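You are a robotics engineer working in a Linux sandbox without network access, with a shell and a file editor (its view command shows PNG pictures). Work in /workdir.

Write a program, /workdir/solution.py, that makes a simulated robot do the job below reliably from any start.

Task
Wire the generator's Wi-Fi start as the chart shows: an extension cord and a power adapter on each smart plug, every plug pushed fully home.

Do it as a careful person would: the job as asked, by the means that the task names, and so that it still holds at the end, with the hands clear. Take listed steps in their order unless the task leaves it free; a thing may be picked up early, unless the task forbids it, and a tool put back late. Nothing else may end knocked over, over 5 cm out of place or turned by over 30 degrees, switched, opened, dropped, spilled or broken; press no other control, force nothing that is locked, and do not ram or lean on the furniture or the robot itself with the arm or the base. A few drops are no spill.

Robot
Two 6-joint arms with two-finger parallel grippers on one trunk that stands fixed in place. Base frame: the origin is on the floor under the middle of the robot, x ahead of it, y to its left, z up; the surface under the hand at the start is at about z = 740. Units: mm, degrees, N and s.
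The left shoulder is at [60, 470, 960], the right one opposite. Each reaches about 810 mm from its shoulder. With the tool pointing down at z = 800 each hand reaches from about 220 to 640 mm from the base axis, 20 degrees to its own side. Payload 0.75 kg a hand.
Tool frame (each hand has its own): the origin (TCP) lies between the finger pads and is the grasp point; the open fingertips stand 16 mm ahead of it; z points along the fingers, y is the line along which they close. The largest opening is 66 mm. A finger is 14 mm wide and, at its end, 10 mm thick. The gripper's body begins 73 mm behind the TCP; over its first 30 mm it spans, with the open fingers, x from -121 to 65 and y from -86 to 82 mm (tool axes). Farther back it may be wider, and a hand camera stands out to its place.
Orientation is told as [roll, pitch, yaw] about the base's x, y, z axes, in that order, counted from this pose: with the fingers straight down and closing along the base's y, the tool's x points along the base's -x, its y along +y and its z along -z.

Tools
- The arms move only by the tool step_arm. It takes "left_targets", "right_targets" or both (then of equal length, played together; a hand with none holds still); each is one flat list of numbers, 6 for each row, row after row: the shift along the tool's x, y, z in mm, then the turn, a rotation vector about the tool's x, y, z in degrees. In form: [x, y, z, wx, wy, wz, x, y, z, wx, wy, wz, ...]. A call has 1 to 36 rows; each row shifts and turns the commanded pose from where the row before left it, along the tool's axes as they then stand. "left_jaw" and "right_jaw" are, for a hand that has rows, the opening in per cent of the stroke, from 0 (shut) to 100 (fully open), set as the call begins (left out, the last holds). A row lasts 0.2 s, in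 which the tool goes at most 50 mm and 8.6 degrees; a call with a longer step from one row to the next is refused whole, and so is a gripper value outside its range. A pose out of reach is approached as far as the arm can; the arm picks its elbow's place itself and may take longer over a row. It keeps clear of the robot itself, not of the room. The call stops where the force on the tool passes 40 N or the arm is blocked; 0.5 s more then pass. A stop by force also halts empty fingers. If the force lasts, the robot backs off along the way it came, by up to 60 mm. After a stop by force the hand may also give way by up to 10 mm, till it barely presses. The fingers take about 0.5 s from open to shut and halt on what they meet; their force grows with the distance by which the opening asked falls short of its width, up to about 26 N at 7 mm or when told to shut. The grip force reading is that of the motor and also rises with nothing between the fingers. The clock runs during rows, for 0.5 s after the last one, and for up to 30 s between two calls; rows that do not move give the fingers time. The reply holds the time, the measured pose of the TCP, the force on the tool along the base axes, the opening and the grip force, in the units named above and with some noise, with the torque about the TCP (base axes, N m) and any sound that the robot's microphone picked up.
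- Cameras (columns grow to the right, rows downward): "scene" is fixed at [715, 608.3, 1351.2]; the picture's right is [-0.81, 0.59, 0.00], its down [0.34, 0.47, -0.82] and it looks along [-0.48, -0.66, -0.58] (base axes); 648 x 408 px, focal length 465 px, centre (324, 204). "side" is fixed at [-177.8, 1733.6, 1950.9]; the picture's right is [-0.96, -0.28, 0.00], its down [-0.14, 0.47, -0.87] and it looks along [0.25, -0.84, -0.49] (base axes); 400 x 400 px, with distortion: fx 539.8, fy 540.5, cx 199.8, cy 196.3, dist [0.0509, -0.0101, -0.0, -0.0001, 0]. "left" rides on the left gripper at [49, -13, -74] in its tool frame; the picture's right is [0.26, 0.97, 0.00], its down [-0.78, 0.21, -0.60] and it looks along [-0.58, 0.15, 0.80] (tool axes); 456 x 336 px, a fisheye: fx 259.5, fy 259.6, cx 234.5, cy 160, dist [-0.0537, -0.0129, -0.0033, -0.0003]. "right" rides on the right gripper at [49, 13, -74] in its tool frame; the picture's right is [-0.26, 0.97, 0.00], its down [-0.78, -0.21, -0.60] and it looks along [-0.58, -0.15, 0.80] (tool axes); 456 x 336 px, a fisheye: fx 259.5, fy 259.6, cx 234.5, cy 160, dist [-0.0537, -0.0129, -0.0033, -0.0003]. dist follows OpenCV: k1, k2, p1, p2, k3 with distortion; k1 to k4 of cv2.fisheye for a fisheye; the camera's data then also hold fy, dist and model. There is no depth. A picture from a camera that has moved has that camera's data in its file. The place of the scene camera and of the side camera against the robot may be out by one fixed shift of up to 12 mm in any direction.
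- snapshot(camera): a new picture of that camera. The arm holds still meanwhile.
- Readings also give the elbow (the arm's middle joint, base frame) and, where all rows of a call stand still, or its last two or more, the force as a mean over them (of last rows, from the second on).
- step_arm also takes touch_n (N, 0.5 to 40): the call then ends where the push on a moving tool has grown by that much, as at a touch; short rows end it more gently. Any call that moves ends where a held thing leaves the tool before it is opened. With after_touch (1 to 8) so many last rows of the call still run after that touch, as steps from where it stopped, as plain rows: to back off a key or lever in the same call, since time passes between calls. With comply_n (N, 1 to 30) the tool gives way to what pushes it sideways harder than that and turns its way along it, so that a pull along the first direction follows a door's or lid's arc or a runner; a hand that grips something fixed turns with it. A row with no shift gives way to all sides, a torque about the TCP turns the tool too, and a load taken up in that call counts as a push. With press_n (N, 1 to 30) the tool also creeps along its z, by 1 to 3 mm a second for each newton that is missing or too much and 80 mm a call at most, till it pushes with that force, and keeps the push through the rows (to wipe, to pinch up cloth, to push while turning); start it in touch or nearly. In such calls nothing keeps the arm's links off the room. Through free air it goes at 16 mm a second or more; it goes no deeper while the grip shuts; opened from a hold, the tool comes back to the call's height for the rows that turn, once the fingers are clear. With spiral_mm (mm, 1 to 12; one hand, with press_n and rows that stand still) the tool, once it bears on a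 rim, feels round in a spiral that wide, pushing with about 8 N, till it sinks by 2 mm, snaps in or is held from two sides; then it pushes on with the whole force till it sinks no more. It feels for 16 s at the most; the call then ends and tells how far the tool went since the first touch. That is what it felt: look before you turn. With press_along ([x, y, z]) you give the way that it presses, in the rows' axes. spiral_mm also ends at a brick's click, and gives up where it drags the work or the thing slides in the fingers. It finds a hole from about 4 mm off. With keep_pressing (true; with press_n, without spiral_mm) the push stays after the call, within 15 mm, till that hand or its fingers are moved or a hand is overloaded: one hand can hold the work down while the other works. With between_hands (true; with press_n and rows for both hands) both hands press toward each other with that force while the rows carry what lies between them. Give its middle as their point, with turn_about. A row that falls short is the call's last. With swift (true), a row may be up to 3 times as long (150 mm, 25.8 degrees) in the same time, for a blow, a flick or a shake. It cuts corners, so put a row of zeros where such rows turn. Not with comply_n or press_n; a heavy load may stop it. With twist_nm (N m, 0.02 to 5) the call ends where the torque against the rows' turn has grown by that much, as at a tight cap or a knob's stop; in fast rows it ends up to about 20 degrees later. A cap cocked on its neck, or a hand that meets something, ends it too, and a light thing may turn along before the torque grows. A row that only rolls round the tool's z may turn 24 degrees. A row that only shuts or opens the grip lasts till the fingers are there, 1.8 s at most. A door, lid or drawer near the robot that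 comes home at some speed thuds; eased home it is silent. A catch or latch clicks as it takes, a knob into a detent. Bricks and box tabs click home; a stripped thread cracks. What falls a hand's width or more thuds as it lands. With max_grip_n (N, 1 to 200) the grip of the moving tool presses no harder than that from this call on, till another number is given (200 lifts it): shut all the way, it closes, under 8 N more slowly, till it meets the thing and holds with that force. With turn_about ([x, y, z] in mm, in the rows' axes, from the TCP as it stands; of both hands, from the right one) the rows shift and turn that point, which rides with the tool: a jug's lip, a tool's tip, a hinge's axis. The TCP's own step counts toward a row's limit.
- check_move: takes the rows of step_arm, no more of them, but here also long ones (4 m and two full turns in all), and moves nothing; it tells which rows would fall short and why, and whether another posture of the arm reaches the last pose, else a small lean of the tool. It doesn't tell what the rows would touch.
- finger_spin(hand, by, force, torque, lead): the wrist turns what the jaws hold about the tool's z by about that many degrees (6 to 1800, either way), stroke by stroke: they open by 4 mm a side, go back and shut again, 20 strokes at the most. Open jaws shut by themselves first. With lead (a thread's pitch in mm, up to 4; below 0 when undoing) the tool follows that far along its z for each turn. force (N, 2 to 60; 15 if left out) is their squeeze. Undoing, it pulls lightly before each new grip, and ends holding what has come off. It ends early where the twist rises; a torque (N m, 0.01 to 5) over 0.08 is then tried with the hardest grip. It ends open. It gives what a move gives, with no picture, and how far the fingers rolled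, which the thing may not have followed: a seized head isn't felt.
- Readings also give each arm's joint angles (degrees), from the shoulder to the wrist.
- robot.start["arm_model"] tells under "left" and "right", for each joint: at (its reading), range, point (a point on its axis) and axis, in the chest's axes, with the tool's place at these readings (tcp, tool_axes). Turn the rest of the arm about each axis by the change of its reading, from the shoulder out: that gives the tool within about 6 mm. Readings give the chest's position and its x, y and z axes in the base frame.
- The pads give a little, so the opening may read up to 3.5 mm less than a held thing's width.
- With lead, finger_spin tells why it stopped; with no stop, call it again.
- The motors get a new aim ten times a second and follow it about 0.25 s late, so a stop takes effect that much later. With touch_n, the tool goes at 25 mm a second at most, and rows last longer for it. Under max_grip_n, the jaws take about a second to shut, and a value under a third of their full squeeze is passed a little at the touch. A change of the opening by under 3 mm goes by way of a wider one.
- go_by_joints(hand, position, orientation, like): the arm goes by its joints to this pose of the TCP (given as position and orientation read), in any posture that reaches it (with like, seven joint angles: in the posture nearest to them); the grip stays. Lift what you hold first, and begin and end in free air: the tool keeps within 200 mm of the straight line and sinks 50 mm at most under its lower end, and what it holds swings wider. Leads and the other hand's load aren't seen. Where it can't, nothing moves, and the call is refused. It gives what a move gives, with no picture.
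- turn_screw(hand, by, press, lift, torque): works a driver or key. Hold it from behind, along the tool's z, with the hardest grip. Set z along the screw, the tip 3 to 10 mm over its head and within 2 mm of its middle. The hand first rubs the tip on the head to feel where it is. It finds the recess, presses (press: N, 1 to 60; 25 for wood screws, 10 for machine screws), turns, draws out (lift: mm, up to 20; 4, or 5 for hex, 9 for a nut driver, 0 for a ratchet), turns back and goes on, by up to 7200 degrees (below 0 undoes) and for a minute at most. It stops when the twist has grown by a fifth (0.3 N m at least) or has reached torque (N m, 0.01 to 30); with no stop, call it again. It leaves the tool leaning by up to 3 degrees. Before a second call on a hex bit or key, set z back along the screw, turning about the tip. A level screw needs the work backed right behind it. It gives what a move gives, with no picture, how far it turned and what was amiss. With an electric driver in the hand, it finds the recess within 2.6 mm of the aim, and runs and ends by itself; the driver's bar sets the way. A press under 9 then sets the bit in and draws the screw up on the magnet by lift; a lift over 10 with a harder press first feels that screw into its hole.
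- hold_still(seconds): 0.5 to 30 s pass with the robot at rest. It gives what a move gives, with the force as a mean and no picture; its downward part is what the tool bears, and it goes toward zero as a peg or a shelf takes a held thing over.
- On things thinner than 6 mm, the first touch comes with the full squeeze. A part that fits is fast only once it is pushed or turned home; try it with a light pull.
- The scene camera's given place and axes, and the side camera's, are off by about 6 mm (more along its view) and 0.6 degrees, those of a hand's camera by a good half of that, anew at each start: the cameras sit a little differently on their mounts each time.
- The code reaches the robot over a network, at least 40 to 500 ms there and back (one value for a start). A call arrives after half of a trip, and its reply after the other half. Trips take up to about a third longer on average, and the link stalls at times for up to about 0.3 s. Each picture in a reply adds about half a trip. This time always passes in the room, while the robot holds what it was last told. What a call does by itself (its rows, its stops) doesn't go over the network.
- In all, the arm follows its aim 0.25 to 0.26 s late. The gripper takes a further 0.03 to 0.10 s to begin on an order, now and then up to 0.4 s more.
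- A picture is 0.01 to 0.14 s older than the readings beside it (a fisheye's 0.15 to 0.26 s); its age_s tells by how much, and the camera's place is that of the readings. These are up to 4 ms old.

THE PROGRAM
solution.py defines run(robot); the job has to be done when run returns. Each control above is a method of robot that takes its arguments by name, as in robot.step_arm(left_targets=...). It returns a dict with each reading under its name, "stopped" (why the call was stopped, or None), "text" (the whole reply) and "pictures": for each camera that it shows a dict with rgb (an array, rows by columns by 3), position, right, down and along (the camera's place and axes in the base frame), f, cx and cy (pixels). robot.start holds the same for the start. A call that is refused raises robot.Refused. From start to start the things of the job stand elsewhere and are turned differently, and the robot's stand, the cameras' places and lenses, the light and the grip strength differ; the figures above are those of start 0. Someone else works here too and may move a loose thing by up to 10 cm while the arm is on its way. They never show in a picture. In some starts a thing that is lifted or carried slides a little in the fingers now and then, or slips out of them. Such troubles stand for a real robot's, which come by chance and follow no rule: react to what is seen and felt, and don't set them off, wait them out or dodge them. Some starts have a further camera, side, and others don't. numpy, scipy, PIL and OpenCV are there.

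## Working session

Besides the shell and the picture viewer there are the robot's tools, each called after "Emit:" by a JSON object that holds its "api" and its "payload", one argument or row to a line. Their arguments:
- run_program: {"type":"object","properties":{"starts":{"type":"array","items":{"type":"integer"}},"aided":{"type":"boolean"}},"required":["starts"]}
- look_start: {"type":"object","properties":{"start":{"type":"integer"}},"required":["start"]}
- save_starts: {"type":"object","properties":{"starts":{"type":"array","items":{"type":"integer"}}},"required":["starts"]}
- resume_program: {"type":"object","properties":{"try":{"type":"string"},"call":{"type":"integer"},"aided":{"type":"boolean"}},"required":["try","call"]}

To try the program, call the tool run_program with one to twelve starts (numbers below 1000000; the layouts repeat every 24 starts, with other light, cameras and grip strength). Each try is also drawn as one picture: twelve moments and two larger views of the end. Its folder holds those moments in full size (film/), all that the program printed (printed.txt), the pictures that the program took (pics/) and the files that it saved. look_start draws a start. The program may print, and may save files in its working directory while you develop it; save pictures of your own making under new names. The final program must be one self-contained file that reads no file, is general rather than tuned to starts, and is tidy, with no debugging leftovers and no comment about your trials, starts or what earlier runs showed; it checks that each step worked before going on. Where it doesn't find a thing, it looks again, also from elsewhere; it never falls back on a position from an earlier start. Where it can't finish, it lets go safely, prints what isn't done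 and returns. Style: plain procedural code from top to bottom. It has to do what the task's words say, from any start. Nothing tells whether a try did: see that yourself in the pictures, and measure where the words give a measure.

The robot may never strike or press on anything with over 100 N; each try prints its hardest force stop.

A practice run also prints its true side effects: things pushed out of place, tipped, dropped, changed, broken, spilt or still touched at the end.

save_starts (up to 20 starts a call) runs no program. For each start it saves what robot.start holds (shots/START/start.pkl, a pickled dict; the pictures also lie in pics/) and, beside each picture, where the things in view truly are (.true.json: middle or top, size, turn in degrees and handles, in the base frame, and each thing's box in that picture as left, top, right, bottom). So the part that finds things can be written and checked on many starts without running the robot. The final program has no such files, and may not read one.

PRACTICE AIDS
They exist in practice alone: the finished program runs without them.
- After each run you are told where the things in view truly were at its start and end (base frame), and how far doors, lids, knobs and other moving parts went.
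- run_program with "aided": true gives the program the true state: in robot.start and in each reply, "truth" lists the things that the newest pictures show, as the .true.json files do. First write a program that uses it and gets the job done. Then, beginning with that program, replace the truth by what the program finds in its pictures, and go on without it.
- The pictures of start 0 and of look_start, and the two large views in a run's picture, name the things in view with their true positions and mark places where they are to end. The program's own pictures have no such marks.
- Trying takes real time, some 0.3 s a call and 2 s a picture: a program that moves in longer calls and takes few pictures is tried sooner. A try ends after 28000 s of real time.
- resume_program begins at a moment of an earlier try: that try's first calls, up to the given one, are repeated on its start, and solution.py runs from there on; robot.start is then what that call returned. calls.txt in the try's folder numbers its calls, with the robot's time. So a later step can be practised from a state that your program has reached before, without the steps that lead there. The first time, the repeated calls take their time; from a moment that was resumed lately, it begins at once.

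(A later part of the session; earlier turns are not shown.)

```bash
cd /workdir; cat src/e_arms.py src/f_room.py src/g_look.py
```

```text
# ---------------------------------------------------------------- the arms
# Joint angles and tool poses are the true ones: the readings plus the bias that the cameras reveal.

SIDE = {'left': 1., 'right': -1.}
OTHER = {'left': 'right', 'right': 'left'}
LINKS = [(2, (0, 0, 0)), (1, (60, 0, 300)), (1, (0, 0, 0)), (0, (300, 0, 0)), (1, (0, 0, 0)), (0, (200, 0, 0))]
WRIST_TO_TOOL = np.array([[0., 0, 1], [0, 1, 0], [-1, 0, 0]])
LOWEST = np.array([-170, -100, -85, -170, 12, -170.])
HIGHEST = np.array([170, 68, 85, 170, 120, 170.])
STIFFNESS = np.array([150, 300, 300, 60, 130, 12.5])  # N m a radian
FRICTION = np.array([.16, 1., .35, .1, .17, .1])  # degrees by which a joint trails its aim
SAG = np.array([.05, -.7, .2, 0, -.1, 0])
STROKE = 66.2
ROBOT = {}
ARMS = {}


class Trouble(Exception):
    """A step went wrong and has to be tried again."""


def frames(hand, joints):
    """The frame of each joint and, last, of the tool."""
    result = [pose((60, 470 * SIDE[hand], 960))]
    for (axis, link), angle in zip(LINKS, joints):
        R = turn(np.eye(3)[axis] * angle)
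        result.append(result[-1] @ pose(R @ link, R))
    return result[:-1] + [result[-1] @ pose(rotation=WRIST_TO_TOOL)]


def forward(hand, joints):
    return frames(hand, joints)[-1]


def solve(hand, T):
    """Joint angles for a tool pose. One out of reach gets a stretched elbow, beyond its range."""
    wrist = T[:3, 3] - 200 * T[:3, 2] - (60, 470 * SIDE[hand], 960)
    upper, bend, span = np.hypot(60, 300), np.arctan2(60, 300), length(wrist)
    shoulder = np.arccos(min((upper ** 2 + span ** 2 - 300 ** 2) / (2 * upper * span), 1))
    elbow = np.arccos(max((upper ** 2 + 300 ** 2 - span ** 2) / (2 * upper * 300), -1))
    rise = np.arctan2(wrist[2], length(wrist[:2]))
    q = np.degrees([np.arctan2(wrist[1], wrist[0]), np.pi / 2 - rise - shoulder - bend, np.pi / 2 - elbow + bend])
    R = (turn((0, 0, q[0])) @ turn((0, q[1] + q[2], 0))).T @ T[:3, :3] @ WRIST_TO_TOOL.T
    return np.r_[q, np.degrees([np.arctan2(R[1, 0], -R[2, 0]), np.arccos(np.clip(R[0, 0], -1, 1)),
                                np.arctan2(R[0, 1], R[0, 2])])]


def slack(joints):
    """Degrees left to the nearest limit. A nearly stretched elbow counts as one."""
    return min((joints - LOWEST).min(), (HIGHEST - joints).min(), (joints[2] + 72) / 2.5)


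def jacobian(hand, joints, point):
    """Shift (mm a radian) and turn of a point that rides with the tool, for each joint, in base axes."""
    chain = frames(hand, joints)
    axes = np.array([T[:3, axis] for T, (axis, _) in zip(chain, LINKS)])
    return np.c_[np.cross(axes, point - np.array([T[:3, 3] for T in chain[:-1]])), axes].T


def leaning(position, direction, tilt):
    """A tool pose with the fingers leaning toward a direction. A positive tilt puts the camera on top."""
    return pose(position, turn((0, 0, direction + 180)) @ turn((0, tilt, 0)) @ np.diag([-1., 1, -1]))


def raised(T, height):
    return pose((0, 0, height)) @ T


def read_joints(hand):
    reply = ROBOT['reply']
    R = Rotation.from_euler('xyz', reply[hand + '_orientation'], degrees=True).as_matrix()
    return solve(hand, pose(reply[hand + '_position'], R @ np.diag([-1., 1, -1])))


def joints_now(hand):
    return read_joints(hand) + ARMS[hand]['bias']


def tool_now(hand):
    return forward(hand, joints_now(hand))


def opening_now(hand):
    return ROBOT['reply'][hand + '_opening']


def aim_for(hand, joints, way=0):
    """The aim that leaves the joints at these angles when each comes from the given way (-1 to 1)."""
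    low, high = ARMS[hand]['lead']
    return joints - ARMS[hand]['bias'] + (low + high) / 2 + (high - low) / 2 * way


def divide(hand, waypoints, pace):
    """Joint angles along the waypoints in steps of at most pace mm, and a turn to match."""
    path = []
    for a, b in zip(waypoints, waypoints[1:]):
        poses = [forward(hand, a + (b - a) * t) for t in np.linspace(0, 1, 9)]
        steps = np.array([offset(inverse(p) @ q) for p, q in zip(poses, poses[1:])]) * 8
        count = int(max(np.linalg.norm(steps[:, :3], axis=1).max() / pace, abs(b - a).max() / 12,
                        np.linalg.norm(steps[:, 3:], axis=1).max() / min(7, pace / 2))) + 1
        path += [a + (b - a) * (k + 1) / count for k in range(count)]
    return path


def drive(aims, pace=35, rest=2, **options):
    """Takes one or both arms through lists of aims, and notes what is heard."""
    paths = {hand: divide(hand, [ARMS[hand]['aim']] + list(aims[hand]), pace) for hand in aims}
    count = max(map(len, paths.values())) + rest
    for first in range(0, count, 36):
        for hand, path in paths.items():
            part = (path + path[-1:] * count)[first:min(first + 36, count)]
            poses = [forward(hand, q) for q in [ARMS[hand]['aim']] + part]
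            options[hand + '_targets'] = [float(v) for a, b in zip(poses, poses[1:]) for v in offset(inverse(a) @ b)]
            ARMS[hand]['aim'] = part[-1]
        reply = ROBOT['reply'] = ROBOT['robot'].step_arm(**options)
        ROBOT['snapped'] |= 'snap' in str(reply.get('heard'))
        if reply['stopped'] or 'out of reach' in reply['text']:
            for hand in paths:
                ARMS[hand]['aim'] = read_joints(hand)
            raise Trouble(reply['stopped'] or 'the arm fell short')


def jaw(hand, opening):
    return {hand + '_jaw': float(np.clip(100 * opening / STROKE, 0, 100))}


def grip(hand, opening):
    drive({hand: [ARMS[hand]['aim']]}, rest=4, **jaw(hand, opening))


def learn_lead(hand, way, gain):
    """Notes how far the joints that have just turned the given way trail their aims."""
    arm = ARMS[hand]
    miss = np.clip(arm['aim'] - aim_for(hand, joints_now(hand), way), -1, 1)
    arm['lead'] += gain * miss * abs(way) * np.where([way < 0, way > 0], 1, .5)


def follow(hand, waypoints, pace=35, **options):
    """Goes through lists of joint angles in free air."""
    changes = np.diff([joints_now(hand)] + list(waypoints), axis=0)
    drive({hand: [aim_for(hand, q, np.clip(change / .05, -1, 1)) for q, change in zip(waypoints, changes)]},
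          pace, **options)


def line(hand, start, end):
    """Joint angles along a straight line between two tool poses."""
    change = offset(inverse(start) @ end)
    count = int(length(change[:3]) / 20 + length(change[3:]) / 10) + 1
    return [solve(hand, start @ step(change * (k + 1) / count)) for k in range(count)]


def go_straight(hand, T, pace=15, **options):
    follow(hand, line(hand, tool_now(hand), T), pace, **options)


def run_up(hand, T, direction, attempt):
    """Comes to a pose with every joint turning the way it will go on along a direction, so friction is repeatable."""
    q = solve(hand, T)
    rate = solve(hand, pose(direction) @ T) - q
    way = np.where(rate < 0, -1., 1.)
    back = way * np.maximum(5 * abs(rate), (.3, .3, .3, .8, .5, .8))
    drive({hand: [aim_for(hand, q - back, -way)] * 2 + [aim_for(hand, q - back * t, way) for t in (1, .7, .4, .15, 0)]},
          pace=12)
    learn_lead(hand, way, max(.9 / (1 + .6 * attempt), .3))


def onward(hand, T):
    """The aims that continue a run-up to a pose."""
    return [ARMS[hand]['aim'] + q - joints_now(hand) for q in line(hand, tool_now(hand), T)]


def give(hand, point, force):
    """How far the joints' aims must lead to push with a force (N) at a point."""
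    return np.degrees(jacobian(hand, joints_now(hand), point)[:3].T @ force / 1000 / STIFFNESS)


def relax(hands):
    """Lets the arms stay where they are without pushing."""
    drive({hand: [aim_for(hand, joints_now(hand))] for hand in hands}, pace=4)


# ---------------------------------------------------------------- what is where, and keeping clear of it

PLACES = {}  # each thing's pose
SEATS = {}  # for what is plugged in: its host, and its pose in the host's axes
SNAGS = []  # where a fingertip came down on something unseen
PLATFORM = (-200, -600, BENCH), (173, 600, 836)


def kind_of(name):
    return name if name in SHAPES else name.split()[-1]


def family(name):
    """'cord', 'smart plug', 'adapter', 'barrel' or the name of a fixture."""
    kind = kind_of(name)
    return 'smart plug' if 'smart' in kind else 'cord' if ' ' in kind else kind


def members(name):
    """A thing and what is plugged into it, each with its pose in the thing's axes."""
    return [(name, np.eye(4))] + [(other, T) for other, (host, T) in SEATS.items() if host == name]


def note_place(name, T):
    for other, inside in members(name):
        PLACES[other] = T @ inside


def shape_of(name):
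    """A thing's shape with what is plugged into it."""
    shape = SHAPES[kind_of(name)]
    if len(members(name)) == 1:
        return shape
    solids = [(carry(T, solid), mix) for other, T in members(name)
              for solid, mix in SHAPES[kind_of(other)]['solids'] if len(solid) > 4 or other == name]
    hosts = members(name) if family(name) == 'smart plug' else members(name)[:1]
    return {**shape, 'solids': solids,
            'spots': [(tuple(carry(T, point).round(1)), material, sign) for other, T in hosts
                      for point, material, sign in SHAPES[kind_of(other)]['spots'] if sign > 0 and material != 'bench']}


def brick(low, high, count=(2, 2, 2)):
    return np.stack(np.meshgrid(*map(np.linspace, low, high, count)), -1).reshape(-1, 3)


@cache
def bounds(kind):
    """The corners of a simple solid around a kind of thing."""
    solids = [solid for solid, mix in SHAPES[kind]['solids'] if mix]
    return brick(np.vstack(solids).min(0), np.vstack(solids).max(0)) if solids else SHAPES[kind]['solids'][0][0]


def walls(points):
    """Twelve planes that bound a solid with up to eight corners."""
    return np.resize(ConvexHull(points).equations, (12, 4))


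HAND_BLOCKS = [(np.eye(4), (-26, -86, -104), (26, 86, -73), (4, 14, 3)),
               (np.eye(4), (-33, -33, -235), (33, 33, -104), (3, 3, 7)),
               (pose((-88, 0, -114), (0, 27, 0)), (-24, -25, -23), (24, 25, 23), (6, 6, 5)),
               (pose((54, 0, -79)), (-24, -25, -12), (14, 25, 12), (4, 5, 3))]


def finger_points(opening):
    return np.array([(x * (7 + (16 - z) / 3), side * (opening / 2 + y * (10 - min(z, 0) * .42)), z)
                     for z in range(16, -62, -6) for x in np.linspace(-1, 1, 7) for y in (0, .5, 1) for side in (-1, 1)
                     if y == 1 or abs(x) == 1])


@cache
def hand_points(opening):
    """Points all over the hand, in the tool's axes."""
    return np.vstack([finger_points(opening)] + [carry(T, brick(*block)) for T, *block in HAND_BLOCKS])


def load_points(name):
    """Points all over a thing and what is plugged into it, in its own axes."""
    return np.vstack([carry(T, brick(bounds(kind_of(other))[0], bounds(kind_of(other))[-1], (5, 4, 3)))
                      for other, T in members(name)])


def laden_points(hand):
    """Points all over a hand and what it holds, in the tool's axes."""
    arm = ARMS[hand]
    points = hand_points(round(opening_now(hand)))
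    return np.vstack([points, carry(arm['grasp'], load_points(arm['holds']))]) if arm['holds'] else points


def obstacles(without=(), hands=(), shrink=0):
    """The things that lie about, except the named ones, and the given hands, as bounding planes.
    Loose things may be shrunk, and cords left out, to let the fingers nudge them aside."""
    skipped = [other for name in [*without, *(arm['holds'] for arm in ARMS.values())] if name
               for other, _ in members(name)]
    room = [walls(carry(T, bounds(kind_of(name)))) + (0, 0, 0, shrink * (' ' in name and name not in SEATS))
            for name, T in PLACES.items() if name not in skipped]
    room.append(walls(brick(*PLATFORM)))
    if not shrink:
        room += [walls(brick(point - 4, point + 4)) for point in SNAGS]
        room += [walls(carry(T, brick((-170, -3, -8), (-50, 3, -2)))) for name, T in PLACES.items()
                 if family(name) == 'cord' and name not in skipped and T[2, 3] < BENCH + 25]
    for hand in hands:
        fingers_and_load = laden_points(hand)[laden_points(hand)[:, 2] > -65]
        blocks = [carry(T, brick(low, high)) for T, low, high, _ in HAND_BLOCKS]
        room += [walls(carry(tool_now(hand), points))
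                 for points in blocks + [brick(fingers_and_load.min(0), fingers_and_load.max(0))]]
    return np.reshape(room, (-1, 12, 4))


def clearance(points, room):
    """The least distance from the points to the obstacles; below zero inside one."""
    if not len(room):
        return np.inf
    return float((room.reshape(-1, 4) @ np.c_[points, np.ones(len(points))].T).reshape(len(room), 12, -1).max(1).min())


def ease(hand, poses, points, room, floor=3):
    """How freely a hand takes all these poses: 1 with room to spare, below 0 not at all."""
    result = min(1, *[slack(solve(hand, T)) / 12 for T in poses])
    for T in poses:
        if result > 0:
            placed = carry(T, points)
            result = min(result, (clearance(placed, room) - 2) / 10, (placed[:, 2].min() - BENCH - floor) * 10)
    return result


def travel(hand, goal, pace=35, **options):
    """Goes to a tool pose up, over and down, as low as keeps clear of everything."""
    room, points, start = obstacles(hands=[OTHER[hand]]), laden_points(hand), tool_now(hand)
    routes = []
    for rise in (0, 30, 60, 100, 150):
        top = min(start[2, 3], goal[2, 3]) + rise
        first, last = (raised(T, max(0, top - T[2, 3])) for T in (start, goal))
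        over = [solve(hand, first), solve(hand, last)]
        path = divide(hand, over, 20)
        gaps = [min(clearance(placed, room), placed[:, 2].min() - BENCH)
                for placed in (carry(forward(hand, q), points) for q in path)]
        if rise == 0 or min(map(slack, over)) > -8:
            routes.append((min(min(gaps), 22) - rise / 25,
                           line(hand, start, first)[:int(top - start[2, 3] > 1) * 99] + over[1:]
                           + line(hand, last, goal)[:int(top - goal[2, 3] > 1) * 99]))
    follow(hand, max(routes, key=lambda route: route[0])[1], pace, **options)


# ---------------------------------------------------------------- looking

ALIKE = [('green smart plug',), ('red smart plug',), ('green socket', 'green plug'), ('orange socket', 'orange plug'),
         ('START adapter', 'STOP adapter'), ('START barrel', 'STOP barrel')]
FIXTURES = {'outlet': 'left', 'relay': 'right'}
MOUNTS = {'left': pose((48.55, -12.87, -73.9), (-31.147, -23.986, 72.427)),
          'right': pose((48.55, 12.87, -73.9), (-25.684, -33.359, 100.793))}
BIAS_SPREAD = np.array([.7, .7, .7, 2, 2, 2])


def find_mount(hand, picture):
    """Where the camera truly sits on the hand, from the fingertips in its picture."""
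    view, shape, given = develop(picture), fingers(STROKE), inverse(MOUNTS[hand])
    fits = [fit(view, shape, T, (4, 4, 4, .3, .3, .3), prior=given)
            for T in [given] + search(view, shape, [given], 25)]
    return inverse(max(fits, key=lambda found: found['match'])['T'])


def place_camera(view):
    arm = ARMS[view['hand']]
    view['tool'] = forward(view['hand'], view['joints'] + arm['bias'])
    view['camera'] = view['tool'] @ arm['mount']
    view['maps'] = {}


def look(hand, picture=None):
    """A view from a hand's camera, with what the two hands hide in it."""
    view = develop(picture or ROBOT['robot'].snapshot(camera=hand)['pictures'][hand])
    view.update(hand=hand, joints=read_joints(hand))
    place_camera(view)
    other = inverse(view['camera']) @ tool_now(OTHER[hand])
    body = {'solids': [(carry(T, brick(low, high)), None) for T, low, high, _ in HAND_BLOCKS]}
    view['covering'] = (covers(fingers(opening_now(hand)), inverse(ARMS[hand]['mount']))
                        + covers(fingers(opening_now(OTHER[hand])), other) + covers(body, other))
    pixels = np.dstack(np.indices(view['blank'].shape)[::-1])
    view['masked'] = view['blank'] | hidden(rays(view, pixels), view['covering'], .015)
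    return view


def look_at(hand, point, direction, distance):
    """Takes a view of a point from as steeply above as the arm can, leaning about the given way."""
    room, points = obstacles(hands=[OTHER[hand]]), hand_points(STROKE)
    for swing, tilt in sorted(product((0, 25, -25, 50, -50, 90, -90), (25, 10, -5, -20)),
                              key=lambda choice: abs(choice[0]) / 40 - choice[1] / 15):
        T = leaning((0, 0, 0), direction + swing, tilt)
        T = pose(point - carry(T @ MOUNTS[hand], np.multiply((0, -.17, .985), distance))) @ T
        if ease(hand, [T, raised(T, -25)], points, room) > .7:
            travel(hand, T, **jaw(hand, STROKE))
            return look(hand)
    return None


def park(hand):
    T = leaning((330, 330 * SIDE[hand], 930), -90 * SIDE[hand], 35)
    if length(offset(inverse(T) @ tool_now(hand))) > 25:
        travel(hand, T, **jaw(hand, STROKE))


def sightings(views, name):
    """Everything that the views show of this thing's kind."""
    shape = shape_of(name)
    if family(name) == 'cord':
        shape = SHAPES[name.replace('plug', 'socket')]
    expected = [PLACES[other] for names in ALIKE if name in names for other in names if other in PLACES]
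    return [found for view in views for found in detect(view, shape, family(name) == 'cord', expected)]


def plausible(name, found, within):
    """Whether a sighting lies at about the right height, and not on the chart."""
    shape = SHAPES[kind_of(name)]
    centre = middle(shape, seen_pose(found))
    height = seen_pose(found)[2, 3] - BENCH - shape['rest']
    if name in FIXTURES:
        return abs(height) < within and centre[1] * SIDE[FIXTURES[name]] > 80
    on_chart = centre[0] > 650
    if 'chart' in PLACES:
        x, y, _ = carry(inverse(PLACES['chart']), centre)
        on_chart = x > 5 and abs(y) < 225
    return -within < height < within + 30 and not on_chart


def assign(names, seen, least):
    """Gives the best distinct sightings to the loose ones among things that look alike; returns those it placed."""
    shape = SHAPES[kind_of(names[0])]
    held = [arm['holds'] for arm in ARMS.values()]
    loose = [name for name in names if name not in SEATS and name not in held]
    taken = [middle(shape, PLACES[name]) for name in names if name not in loose]
    chosen = []
    for found in sorted(seen, key=lambda found: -found['quality']):
        centre = middle(shape, seen_pose(found))
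        if (found['quality'] > least and plausible(names[0], found, 10) and len(chosen) < len(loose)
                and all(length(centre - other) > 20 for other in taken)):
            taken.append(centre)
            chosen.append(found)

    def cost(name, found):
        way = min(length(seen_pose(found)[:3, 3] - PLACES[name][:3, 3]), 150) if name in PLACES else 0
        return way + (100 * prong_match(found) * (1 if 'socket' in name else -1) if family(name) == 'cord' else 0)

    order = min(permutations(loose, len(chosen)), key=lambda order: sum(map(cost, order, chosen)))
    for name, found in zip(order, chosen):
        note_place(name, grounded(shape, found))
    return order


def calibrate_arms(marks):
    """Finds the joints' biases under which all sightings of each flat thing agree and lie level on the bench."""
    names = sorted({name for name, _ in marks})
    starts = {name: seen_pose(found) for name, found in sorted(marks, key=lambda mark: mark[1]['quality'])}
    views = {id(found['view']): found['view'] for _, found in marks}
    noise = np.diag([1, 1, 2, .5, .5, .5])
    weights = [np.linalg.cholesky(np.linalg.inv(np.linalg.inv(found['H'] + 1e-4 * np.eye(6)) + noise)).T
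               for _, found in marks]

    def misses(values):
        biases = dict(zip(SIDE, values[:12].reshape(2, 6)))
        cameras = {key: forward(view['hand'], view['joints'] + biases[view['hand']]) @ ARMS[view['hand']]['mount']
                   for key, view in views.items()}
        lying = {name: pose((x, y, BENCH + SHAPES[kind_of(name)]['rest']), (0, 0, yaw))
                 for name, (x, y, yaw) in zip(names, values[12:].reshape(-1, 3))}
        return np.concatenate([values[:12] / np.tile(BIAS_SPREAD, 2)] + [
            weight @ offset(inverse(cameras[id(found['view'])] @ found['T']) @ lying[name])
            for weight, (name, found) in zip(weights, marks)])

    values = np.concatenate([ARMS[hand]['bias'] for hand in SIDE]
                            + [(*starts[name][:2, 3], heading(starts[name])) for name in names])
    for loss in ('soft_l1', 'cauchy'):
        values = least_squares(misses, values, loss=loss, max_nfev=15).x
    for hand, bias in zip(SIDE, values[:12].reshape(2, 6)):
        ARMS[hand]['bias'] = bias


def find_chart(views):
    yaws = np.arange(-40, 41, 2)
    scores = sum(tally(view, SHAPES['chart'], yaws) for view in views)
    k, i, j = np.unravel_index(np.argmax(scores), scores.shape)
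    PLACES['chart'] = pose((*GRID[i, j], BENCH), (0, 0, yaws[k]))


def interpret(views, seen):
    """Calibrates the arms on what the survey saw and places everything; tells whether all was found."""
    PLACES.clear()
    marks = [(name, found) for name in ('outlet', 'relay', 'green smart plug', 'red smart plug')
             for view in views for found in sorted(seen[name], key=lambda found: -found['quality'])
             if found['view'] is view and found['quality'] > .5 and plausible(name, found, 25)]
    for _ in range(2):
        calibrate_arms(list({(name, id(found['view'])): (name, found) for name, found in marks[::-1]}.values()))
        for view in views:
            place_camera(view)
        PLACES.clear()
        find_chart(views)
        marks = []
        for names in ALIKE + [(name,) for name in FIXTURES]:
            marks += [(name, found) for name in assign(names, seen[names[0]], .55) if family(name) != 'cord'
                      for found in sorted(seen[names[0]], key=lambda found: -found['quality'])
                      if found['quality'] > .5 and length(offset(inverse(PLACES[name]) @ seen_pose(found))) < 20]
    return len(PLACES) == 13


def pair_leads():
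    """Each adapter lies side by side with its own barrel plug; the nearer pair is taken for START."""
    adapters = sorted((PLACES['START adapter'], PLACES['STOP adapter']), key=lambda T: T[0, 3])
    barrels = min(permutations((PLACES['START barrel'], PLACES['STOP barrel'])), key=lambda order: sum(
        np.sqrt(length(offset(inverse(a) @ b) - (0, -64, -9, 0, 0, 0))) for a, b in zip(adapters, order)))
    for label, adapter_pose, barrel_pose in zip(('START', 'STOP'), adapters, barrels):
        PLACES[label + ' adapter'], PLACES[label + ' barrel'] = adapter_pose, barrel_pose


def survey(views):
    """Looks over the bench with both hands, again from other sides while anything is missing."""
    spots_to_see = {'left': [(380, 140, -90), (550, 200, 180), (480, 0, -100), (400, 60, 190)],
                    'right': [(360, -220, 90), (550, -290, 180), (520, -160, 100), (480, -20, 100)]}
    seen = {name: sightings(views, name) for name in [names[0] for names in ALIKE] + list(FIXTURES)}
    for swing, distance in ((0, 270), (-35, 220), (30, 300)):
        for hand in SIDE:
            for x, y, direction in spots_to_see[hand]:
                view = look_at(hand, np.array((x, y, BENCH + 20)), direction + swing * SIDE[hand], distance)
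                if view:
                    views.append(view)
                    for name in seen:
                        seen[name] += sightings([view], name)
                    view['maps'].clear()
            park(hand)
        if interpret(views, seen):
            pair_leads()
            return True
    return False


def glance(hand, name, point, swing=0, distance=200):
    """Looks at a point and notes all that lies there; tells whether the named thing was among it."""
    view = look_at(hand, point, (swing - 90) * SIDE[hand], distance)
    return name in [other for names in ALIKE if view and any(other not in SEATS for other in names)
                    for other in assign(names, sightings([view], names[0]), .58 if name in names else .66)]


def find(hand, name):
    """Looks for a thing where it was last seen, then round about."""
    last = middle(SHAPES[kind_of(name)], PLACES[name])
    near = [((0, 0), 0, 200), ((0, 0), -50, 270), ((-60, 70), 0, 250), ((-60, -70), 0, 250), ((70, 0), -90, 250)]
    trips = [(hand, last + (*shift, 0), swing, distance) for shift, swing, distance in near]
    trips += [(looker, np.array((x, y * SIDE[looker], BENCH)), 0, 280) for looker in (hand, OTHER[hand])
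              if not ARMS[looker]['holds'] for x in (320, 500) for y in (0, 170, 340)]
    for looker, point, swing, distance in trips:
        if looker != hand:
            park(hand)
        seen = glance(looker, name, point, swing, distance)
        if looker != hand:
            park(looker)
        if seen:
            return
    raise Trouble(f'the {name} is nowhere to be seen')


def begin(robot):
    ROBOT.update(robot=robot, reply=robot.start, snapped=False)
    PLACES.clear()
    SEATS.clear()
    for hand in SIDE:
        ARMS[hand] = {'aim': read_joints(hand), 'bias': np.zeros(6), 'holds': None, 'grasp': None,
                      'lead': np.array([SAG - FRICTION, SAG + FRICTION]),
                      'mount': find_mount(hand, robot.start['pictures'][hand])}
    return [look(hand, robot.start['pictures'][hand]) for hand in SIDE]
```

```bash
cd /workdir; cat src/h_handle.py
```

```text
# ---------------------------------------------------------------- picking up and putting down

# The fingers lean toward the thing's x axis turned by facing and swing; the pads meet it at point, where it is
# width across; the fingertips stay above the bench by clear.
Grasp = namedtuple('Grasp', 'point width facing swing tilt clear cost')
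PADS = {'cord': ((-14, 0), 26.6, 2.), 'barrel': ((-12, 0), 12.6, 1.5),
        'smart plug': ((-18.5, 5.1), 61.7, 3.), 'adapter': ((-18, 0), 55.4, 3.)}


def working_grasps(name, facing=0):
    """The grasps that leave a thing's mating face free and in the camera's sight."""
    point, width, clear = PADS[family(name)]
    swings = (0, 5, -5, 10, -10) if width < 30 else (0,)
    return [Grasp(point, width, facing, swing, tilt, clear, abs(swing) / 25 + cost)
            for tilt, cost in {35: 0, 32: .15, 39: .15, 43: .4, 29.5: .45}.items() for swing in swings]


def carrying_grasps(name):
    """The grasps that serve just to move a thing: also by its tail or cord, or across its faces beside the prongs."""
    point, width, clear = PADS[family(name)]
    holds = [(point, width, 0, clear, 0)] + {
        'cord': [((-40, 0), 17, 0, 3, .3), ((-75, 0), 8, 0, 1.5, .8), ((-105, 0), 8, 0, 1.5, 1)], 'barrel': [],
        'smart plug': [((-18.5, 22), 37.1, 90, 9, .1), ((-18.5, -19), 37.1, 90, 9, .2)],
        'adapter': [((-18, y), 35.9, 90, 9, .2) for y in (-20, 20)]}[family(name)]
    return [Grasp(point, width, facing + flip, swing, tilt, clear, cost + abs(tilt) / 150 + abs(swing) / 40)
            for point, width, facing, clear, cost in holds for flip in (0, 180)
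            for swing in ((0, 12, -12) if width < 40 else (0,)) for tilt in (0, 12, -12, 24, -24, 35, -35, -43, -50)]


def grasp_opening(grasp):
    spare = 20 if grasp.facing % 180 else max(10.5, -.3 * grasp.point[0])
    return min(round(grasp.width + spare + abs(grasp.swing) / 4), STROKE)


def grasp_pose(name, T, grasp):
    """The tool's pose for a grasp on a thing that lies at T."""
    up = T[:3, 2] * np.sign(T[2, 2]) if family(name) in ('smart plug', 'adapter') else np.array((0, 0, 1.))
    side = np.cross(up, T[:3, 0]) / length(np.cross(up, T[:3, 0]))
    frame = pose(carry(T, (*grasp.point, 0)), np.c_[T[:3, 0], side, np.cross(T[:3, 0], side)])
    tilt = np.radians(grasp.tilt)
    reach = (SHAPES[kind_of(name)]['rest'] - grasp.clear - 7 * abs(np.sin(tilt))) / np.cos(tilt)
    return frame @ leaning((0, 0, 0), grasp.facing + grasp.swing, grasp.tilt) @ pose((0, 0, reach - 16))


def downward(T):
    """The way to come down to a grasp so that the camera keeps the thing in sight."""
    way = T[:3, :3] @ (-.574, 0, .819) - (0, 0, 1)
    return way / length(way)


def hovering(T, height):
    return pose(-height * downward(T)) @ T


def grasp_ease(hand, name, T, grasp, room):
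    goal = grasp_pose(name, T, grasp)
    return ease(hand, [goal, hovering(goal, 40)], hand_points(grasp_opening(grasp)), room, floor=-6)


def best_grasps(hands, name, grasps, room, least):
    """The hands and grasps that can take a thing where it lies with the least ease given, the best first."""
    rated = [(grasp_ease(hand, name, PLACES[name], grasp, room), hand, grasp) for hand in hands for grasp in grasps]
    return [choice[1:] for choice in sorted(rated, key=lambda choice: choice[2].cost - choice[0]) if choice[0] > least]


def places_near(name, T, turns):
    """Flat poses for a thing round about a pose, each with how far off it is, the nearest first."""
    shifts = np.arange(-200, 201, 20)
    shape = SHAPES[kind_of(name)]
    centre = middle(shape, np.eye(4)) * (1, 1, 0)
    x, y, _ = carry(T, centre)
    for way, dx, dy, yaw in sorted((np.hypot(dx, dy) + abs(yaw), dx, dy, yaw)
                                   for dx, dy, yaw in product(shifts, shifts, turns)):
        if 265 < x + dx < 580 and -420 < y + dy < 330:
            yield way, pose((x + dx, y + dy, BENCH + shape['rest']), (0, 0, heading(T) + yaw)) @ pose(-centre)


def free_place(hand, name, grasp, then=None):
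    """The nearest place where a hand can lay a thing clear of others, and where another grasp can then take it."""
    room, body = obstacles([name]), load_points(name)
    start = solve(hand, grasp_pose(name, PLACES[name], grasp))
    corded = any(family(other) == 'cord' for other, _ in members(name))
    turns = (0, 15, -15, 30, -30) + (() if corded else (60, -60, 90, -90, 135, -135, 180))
    best, least = None, np.inf
    for way, T in places_near(name, PLACES[name], turns):
        if way > least:
            break
        gap = clearance(carry(T, body), room)
        cost = way + 4 * max(30 - gap, 0)
        if (gap > 8 and cost < least and (not then or grasp_ease(then[0], name, T, then[1], room) > .6)
                and grasp_ease(hand, name, T, grasp, room) > .15
                and abs(solve(hand, grasp_pose(name, T, grasp)) - start).max() < 200):
            best, least = T, cost
    return best


def sight(hand, name, radius, least):
    """Looks at a thing from close by and notes where it lies."""
    view, shape = look(hand), shape_of(name)
    round_shape = family(name) in ('cord', 'barrel')
    turns = [(roll, 0, yaw) for yaw in ((-8, 0, 8) if radius > 10 else (0,))
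             for roll in ((0, 90) if family(name) == 'cord' and radius > 10 else (0,))]
    found = refine(view, shape, PLACES[name], radius, (6, 6, 3, 8 if round_shape else 2, 3, 6), turns)
    if found['match'] < least or colour_share(view, shape, found['T']) < .5:
        raise Trouble(f'the {name} is not where it was')
    note_place(name, grounded(shape, found))


def take(hand, name, grasp, working):
    """Comes down on a thing, guided by the camera, shuts the fingers and lifts it."""
    def goal():
        return grasp_pose(name, PLACES[name], grasp)

    over = 2 * SHAPES[kind_of(name)]['rest'] - grasp.clear + 4
    room_to_err = np.clip((grasp_opening(grasp) - grasp.width) / 6, .8, 2)
    travel(hand, hovering(goal(), over + 30), **jaw(hand, grasp_opening(grasp)))
    sight(hand, name, 30, .55 if working else .4)
    for attempt in range(8):
        run_up(hand, hovering(goal(), over), downward(goal()), attempt)
        sight(hand, name, 6, .55 if working else .4)
        miss = offset(inverse(hovering(goal(), over)) @ tool_now(hand))
        if abs(miss[1]) < room_to_err and length(miss[:3]) < 3 and length(miss[3:]) < 3:
            break
    else:
        raise Trouble(f'the hand does not settle over the {name}')
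    drive({hand: onward(hand, goal())}, pace=8)
    tips = carry(tool_now(hand), [(0, side * (opening_now(hand) / 2 + 2), 16) for side in (1, -1)])
    if length(tool_now(hand)[:3, 3] - goal()[:3, 3]) < 13:
        grip(hand, 0)
    if length(tool_now(hand)[:3, 3] - goal()[:3, 3]) > 6.5 or opening_now(hand) > grasp.width + (2 if working else 10):
        SNAGS.extend(tips)
        raise Trouble(f'something is in the way at the {name}')
    flat = pose((0, 0, 0), (0 if PLACES[name][2, 2] > 0 or family(name) != 'smart plug' else 180, 0, 0))
    inside = inverse(grasp_pose(name, flat, grasp._replace(swing=0))) @ flat
    if family(name) == 'cord' and working and 18 < opening_now(hand) < 23:
        inside = inside @ pose(rotation=(90, 0, 0))
    elif opening_now(hand) < grasp.width - (4 if working else grasp.width / 2):
        raise Trouble(f'the fingers did not shut squarely on the {name}')
    ARMS[hand].update(holds=name, grasp=inside, hold=grasp._replace(swing=0))
    go_straight(hand, hovering(tool_now(hand), 30))


def held_pose(hand):
    return tool_now(hand) @ ARMS[hand]['grasp']


def check_grasp(hand, least):
    """Measures how the thing sits in the fingers, and that it still sits well."""
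    arm = ARMS[hand]
    found = refine(look(hand), shape_of(arm['holds']), held_pose(hand), 16, (4, 4, 4, 2, 2, 2))
    if found['match'] < least:
        raise Trouble(f'the {arm["holds"]} is not seen in the fingers')
    arm['grasp'] = arm['mount'] @ found['T']
    pads = carry(inverse(arm['grasp']), (0, 0, 8))
    lean = np.degrees(np.arcsin(abs(arm['grasp'][2, 0])))
    if abs(pads[0] - arm['hold'].point[0]) > 7 or length(pads[1:] - (arm['hold'].point[1], 0)) > 9 or not 25 < lean < 52:
        raise Trouble(f'the {arm["holds"]} has shifted in the fingers')


def let_go(hand):
    """Opens the fingers and draws the hand back."""
    arm = ARMS[hand]
    if arm['holds'] and arm['holds'] not in SEATS:
        note_place(arm['holds'], held_pose(hand))
    arm['holds'] = None
    grip(hand, opening_now(hand) + 12)
    T = tool_now(hand)
    go_straight(hand, raised(T @ pose((0, 0, -25)), 25))


def put_down(hand, T):
    arm = ARMS[hand]
    goal = grasp_pose(arm['holds'], T, arm['hold'])
    travel(hand, hovering(goal, 25), pace=25)
    go_straight(hand, goal, pace=8)
    let_go(hand)


def lay_down(hand):
    """Puts what the hand holds on the nearest free place; a smart plug where it can be taken for its next joint."""
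    name, grasp = ARMS[hand]['holds'], ARMS[hand]['hold']
    note_place(name, held_pose(hand))
    joined = [family(other) for other, _ in members(name)]
    then = None
    if joined[0] == 'smart plug' and len(joined) < 3:
        then = ('right', working_grasps(name)[0]) if 'adapter' in joined else ('left', working_grasps(name, 180)[0])
    place = free_place(hand, name, grasp, then)
    if place is None:
        place = free_place(hand, name, grasp)
    if place is None:
        raise Trouble(f'there is no room for the {name}')
    put_down(hand, place)


def fetch(hand, name, grasps, slack_mm):
    """Moves a thing, with either hand, to where the given hand can take it well; tells whether it could."""
    hands = [mover for mover in SIDE if not ARMS[mover]['holds']]
    room = obstacles([name], shrink=slack_mm)
    for mover, grasp in best_grasps(hands, name, carrying_grasps(name), room, 0)[:12:2]:
        place = free_place(mover, name, grasp, (hand, grasps[0]))
        if place is not None:
            if mover != hand:
                park(hand)
                find(mover, name)
            take(mover, name, grasp, False)
            put_down(mover, place)
            if mover != hand:
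                park(mover)
            return True
    return False


def within_reach(hand, name, facing=0):
    """Finds a thing and, if need be, moves it until a working grasp is possible; returns that grasp."""
    grasps = working_grasps(name, facing)
    for _ in range(4):
        find(hand, name)
        for slack_mm, least in ((0, .15), (8, 0)):
            choices = best_grasps([hand], name, grasps, obstacles([name], shrink=slack_mm), least)
            if choices:
                return choices[0][1]
            if fetch(hand, name, grasps, slack_mm):
                break
        else:
            break
    raise Trouble(f'the {name} is out of reach')


def pick(hand, name, facing=0):
    take(hand, name, within_reach(hand, name, facing), True)
    check_grasp(hand, .5)
```

```bash
cd /workdir; cat src/i_insert.py src/j_run.py
```

```text
# ---------------------------------------------------------------- plugging in
# A seat is the held thing's pose in its host's axes once it is home. The host is a box, or is held by the other hand.
# The link is the host's pose as the cameras measured it, in the axes of the hand that holds it or else of the base.

def holders(host):
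    return [hand for hand in SIDE if ARMS[hand]['holds'] == host]


def anchor(host):
    return next((tool_now(hand) for hand in holders(host)), np.eye(4))


def prong_length(hand):
    return max(solid[:, 0].max() for solid, _ in SHAPES[kind_of(ARMS[hand]['holds'])]['solids'])


def prong_tips(hand, home):
    """How deep the prongs are in, and how far off the middle."""
    return carry(inverse(home) @ held_pose(hand), (prong_length(hand), 0, 0))


def backed_off(hand, home, gap):
    """The tool's pose with the held thing this far short of home."""
    return home @ pose((-gap, 0, 0)) @ inverse(ARMS[hand]['grasp'])


def measure(hand, host, link, radius=0):
    """Looks at the held thing and its host together; renews the grasps and returns the link."""
    hands = [hand] + holders(host)
    views = [look(looker) for looker in hands]
    shapes = [shape_of(ARMS[hand]['holds']), shape_of(host)]
    if host in FIXTURES:
        shapes[0] = {**shapes[0], 'solids': [solid for solid in shapes[0]['solids'] if solid[0][:, 0].max() < 1]}
    priors = ([inverse(held_pose(hand)) @ anchor(host) @ link]
              + [inverse(ARMS[looker]['mount']) @ ARMS[looker]['grasp'] for looker in hands])
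    poses = list(priors)
    if radius:
        found = refine(views[0], shapes[1], anchor(host) @ link, radius, (4, 4, 4, 2, 2, 2),
                       covering=covers(shapes[0], poses[1]))
        poses[0] = inverse(poses[1]) @ found['T']
    spreads = [(5, 5, 5, 3, 3, 3)] + [(1, 1, 1, *[.3 if host in FIXTURES else 2] * 3)] * len(hands)
    poses, matches = fit_pair(views, shapes, poses, priors, spreads)
    if min(matches[::2]) < .3 or max(matches[1::2]) < .35:
        raise Trouble(f'the {ARMS[hand]["holds"]} is not seen at the {host}')
    for looker, T in zip(hands, poses[1:]):
        ARMS[looker]['grasp'] = ARMS[looker]['mount'] @ T
    return inverse(anchor(host)) @ held_pose(hand) @ poses[0]


def enter(hand, host, seat, link):
    """Lines the prongs up before their holes and slips them in with little force.
    Prongs that miss skid over the face, so the next try starts from the other side of the holes."""
    spots_to_try = [(0, 0), (0, 0), (0, .9), (0, -.9), (.7, .3), (-.7, .3), (0, 1.8), (0, -1.8), (.7, -.7), (-.7, -.7)]
    skids = [(0, -1.2 * (host in FIXTURES))]
    for attempt in range(30):
        aside = np.clip(spots_to_try[0] - np.mean(skids, axis=0) / 2, -2.5, 2.5)
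        home = anchor(host) @ link @ seat @ pose((0, *aside))
        run_up(hand, backed_off(hand, home, prong_length(hand) + (1.8 if attempt else 3.5)), home[:3, 0], attempt)
        link = measure(hand, host, link)
        home = anchor(host) @ link @ seat
        depth, *start = prong_tips(hand, home)
        if length(start - aside) > 1 or length(angles(inverse(home) @ held_pose(hand))) > 3:
            continue
        for way, force in ((2 - depth, 5), (2, 0)):
            aims = onward(hand, pose(home[:3, 0] * way) @ tool_now(hand))
            drive({hand: aims + [aims[-1] + give(hand, home[:3, 3], force * home[:3, 0])]}, pace=1.5)
            link = measure(hand, host, link)
            depth, *end = prong_tips(hand, anchor(host) @ link @ seat)
            if depth > 1.9:
                return link
            if depth < .6:
                break
        skids.append(np.subtract(end, start))
        spots_to_try.pop(0)
        if not spots_to_try:
            break
    raise Trouble(f'the {ARMS[hand]["holds"]} does not enter the {host}')


def push_home(hand, host, seat, link):
    """Pushes along the prongs, harder step by step, until they snap home."""
    braced = {holder: joints_now(holder) for holder in holders(host)}
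    ROBOT['snapped'] = False
    for force in (6, 12, 15, 18, 21, 24, 27, 30):
        home = anchor(host) @ link @ seat
        way, point = home[:3, 0], home[:3, 3]
        gap = prong_length(hand) - prong_tips(hand, home)[0]
        if ROBOT['snapped'] or gap < -3:
            break
        goal = backed_off(hand, home, gap - 1)
        q = solve(hand, goal)
        aims = {holder: [aim_for(holder, joints) + give(holder, point, -force * way)]
                for holder, joints in braced.items()}
        aims[hand] = [aim_for(hand, q, np.clip((solve(hand, pose(way) @ goal) - q) / .03, -1, 1))
                      + give(hand, point, force * way)]
        drive(aims, pace=2.5)
    relax([hand, *braced])


def insert(hand, host, seat):
    """From just before its host, puts the held thing in and checks that it is home."""
    for holder in [hand] + holders(host):
        check_grasp(holder, .3)
    link = next((ARMS[holder]['grasp'] for holder in holders(host)), PLACES[host])
    go_straight(hand, backed_off(hand, anchor(host) @ link @ seat, prong_length(hand) + 9))
    link = enter(hand, host, seat, measure(hand, host, link, 28))
    for _ in range(3):
        push_home(hand, host, seat, link)
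        link = measure(hand, host, link, 0)
        gap = prong_length(hand) - prong_tips(hand, anchor(host) @ link @ seat)[0]
        if gap < (2 if ROBOT['snapped'] else .4):
            return
    raise Trouble(f'the {ARMS[hand]["holds"]} does not go home in the {host}')


def box_seat(hand, box, label):
    """Of the ways in which the held thing fits a box's socket, the one that the hand takes most freely."""
    room, points = obstacles(), hand_points(round(opening_now(hand)) + 12)
    rolls = range(0, 360, 15 if box == 'relay' else 180)
    seats = [pose((0, SOCKET_GAP * (1 if label == 'STOP' else -1), 0), turn((0, 0, roll)) @ turn((0, 90, 0)))
             for roll in rolls]

    def freedom(seat):
        poses = [backed_off(hand, PLACES[box] @ seat, gap) for gap in (9, 45)]
        return ease(hand, poses, points, room) + min(slack(solve(hand, T)) for T in poses) / 100

    seat = max(seats, key=freedom)
    if freedom(seat) < 0:
        raise Trouble(f'the hand cannot reach {label} on the {box}')
    return seat


def plug_into_box(name, box, label):
    hand = FIXTURES[box]
    park(OTHER[hand])
    pick(hand, name)
    seat = box_seat(hand, box, label)
    travel(hand, backed_off(hand, PLACES[box] @ seat, 40), pace=25)
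    insert(hand, box, seat)
    SEATS[name] = box, seat
    note_place(box, PLACES[box])
    let_go(hand)


def meeting(host, seat):
    """The seat, or its upside down twin, and the tools' poses for joining what the hands hold.
    They meet low and close to where the host lay, so that a cord keeps its shape."""
    def tools(place, roll, seat):
        T = place @ pose(rotation=(roll, 0, 0))
        return {'left': T @ inverse(ARMS['left']['grasp'] @ seat), 'right': T @ inverse(ARMS['right']['grasp'])}

    roll, seat = min(product(range(0, 360, 45), (seat, seat @ pose(rotation=(180, 0, 0)))),
                     key=lambda choice: max(T[2, 2] for T in tools(np.eye(4), *choice).values()))
    room, points = obstacles(), {hand: laden_points(hand) for hand in SIDE}
    near = PLACES[host] @ seat @ pose((-35, 0, 0))
    shifts = range(-180, 181, 30)
    places = sorted(product(shifts, shifts, (0, 20, 40, 70, 100), range(54, 127, 12)),
                    key=lambda place: length((place[0], place[1], 2 * place[2], 2.5 * (place[3] - heading(near)))))
    for least in (.7, .1):
        for x, y, z, yaw in places:
            poses = tools(pose((near[0, 3] + x, near[1, 3] + y, BENCH + 50 + z), (0, 0, yaw)), roll, seat)
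            away = pose(turn((0, 0, yaw)) @ (-40, 0, 0)) @ poses['right']
            if (ease('right', [poses['right'], away], points['right'], room, 10) > least
                    and ease('left', [poses['left']], points['left'], room, 10) > least):
                return seat, poses['left'], away
    raise Trouble('the hands have no room to meet')


def stand_by(hand):
    travel(hand, leaning((380, 240 * SIDE[hand], BENCH + 110), -90 * SIDE[hand], 35), pace=25)


def join(host, facing, name, seat):
    """Plugs a thing, with the right hand, into a host in the left, and lays both down by the smart plug."""
    park('right')
    within_reach('left', host, facing)
    stand_by('left')
    pick('right', name)
    stand_by('right')
    pick('left', host, facing)
    seat, left, right = meeting(host, seat)
    travel('left', left, pace=25)
    relax(['left'])
    travel('right', right, pace=25)
    insert('right', host, seat)
    if family(host) == 'smart plug':
        keeper, SEATS[name] = 'left', (host, seat)
    else:
        keeper, SEATS[host] = 'right', (name, inverse(seat))
    let_go(OTHER[keeper])
    if keeper == 'right':
        plug = host.replace('socket', 'plug')
        glance('left', plug, PLACES[plug][:3, 3], distance=230)
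    park(OTHER[keeper])
    lay_down(keeper)


# ---------------------------------------------------------------- the job

ROUNDS = 2


def attempt_to(action, *arguments):
    try:
        action(*arguments)
    except Trouble as trouble:
        print(f'Trouble: {trouble}.')
        return False
    return True


def free_hand(hand):
    """Draws a hand back, lays down what it still holds and takes it clear."""
    if ARMS[hand]['holds'] in set(PLACES) - set(SEATS) and opening_now(hand) > 6:
        go_straight(hand, pose(-25 * held_pose(hand)[:3, 0]) @ tool_now(hand))
        lay_down(hand)
    elif ARMS[hand]['holds'] or tool_now(hand)[2, 3] < BENCH + 80:
        let_go(hand)
    park(hand)


def recover():
    attempt_to(relax, SIDE)
    for hand in ('right', 'left'):
        if not any(attempt_to(free_hand, hand) for _ in range(3)):
            attempt_to(let_go, hand)


def run(robot):
    if not survey(begin(robot)):
        print('Nothing is wired: not all parts were found.')
        return
    jobs = {f'{label} barrel': (plug_into_box, f'{label} barrel', 'relay', label) for label in ('START', 'STOP')}
    chains = [('START', 'green', 'green smart plug'), ('STOP', 'orange', 'red smart plug')]
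    for label, colour, smart in chains:
        jobs[f'{label} adapter'] = (join, smart, 180, f'{label} adapter', pose((-37.1, 0, 0)))
        jobs[f'{colour} socket'] = (join, f'{colour} socket', 0, smart, pose(rotation=(0, 0, 180)))
    for label, colour, _ in chains[::-1]:
        jobs[f'{colour} plug'] = (plug_into_box, f'{colour} plug', 'outlet', label)
    for _ in range(ROUNDS):
        for name, (job, *arguments) in jobs.items():
            SNAGS.clear()
            for _ in range(3):
                if name not in SEATS and not attempt_to(job, *arguments):
                    recover()
    recover()
    missing = [name for name in jobs if name not in SEATS]
    print('Not plugged in: ' + ', '.join(missing) + '.' if missing else 'Everything is plugged in.')
```

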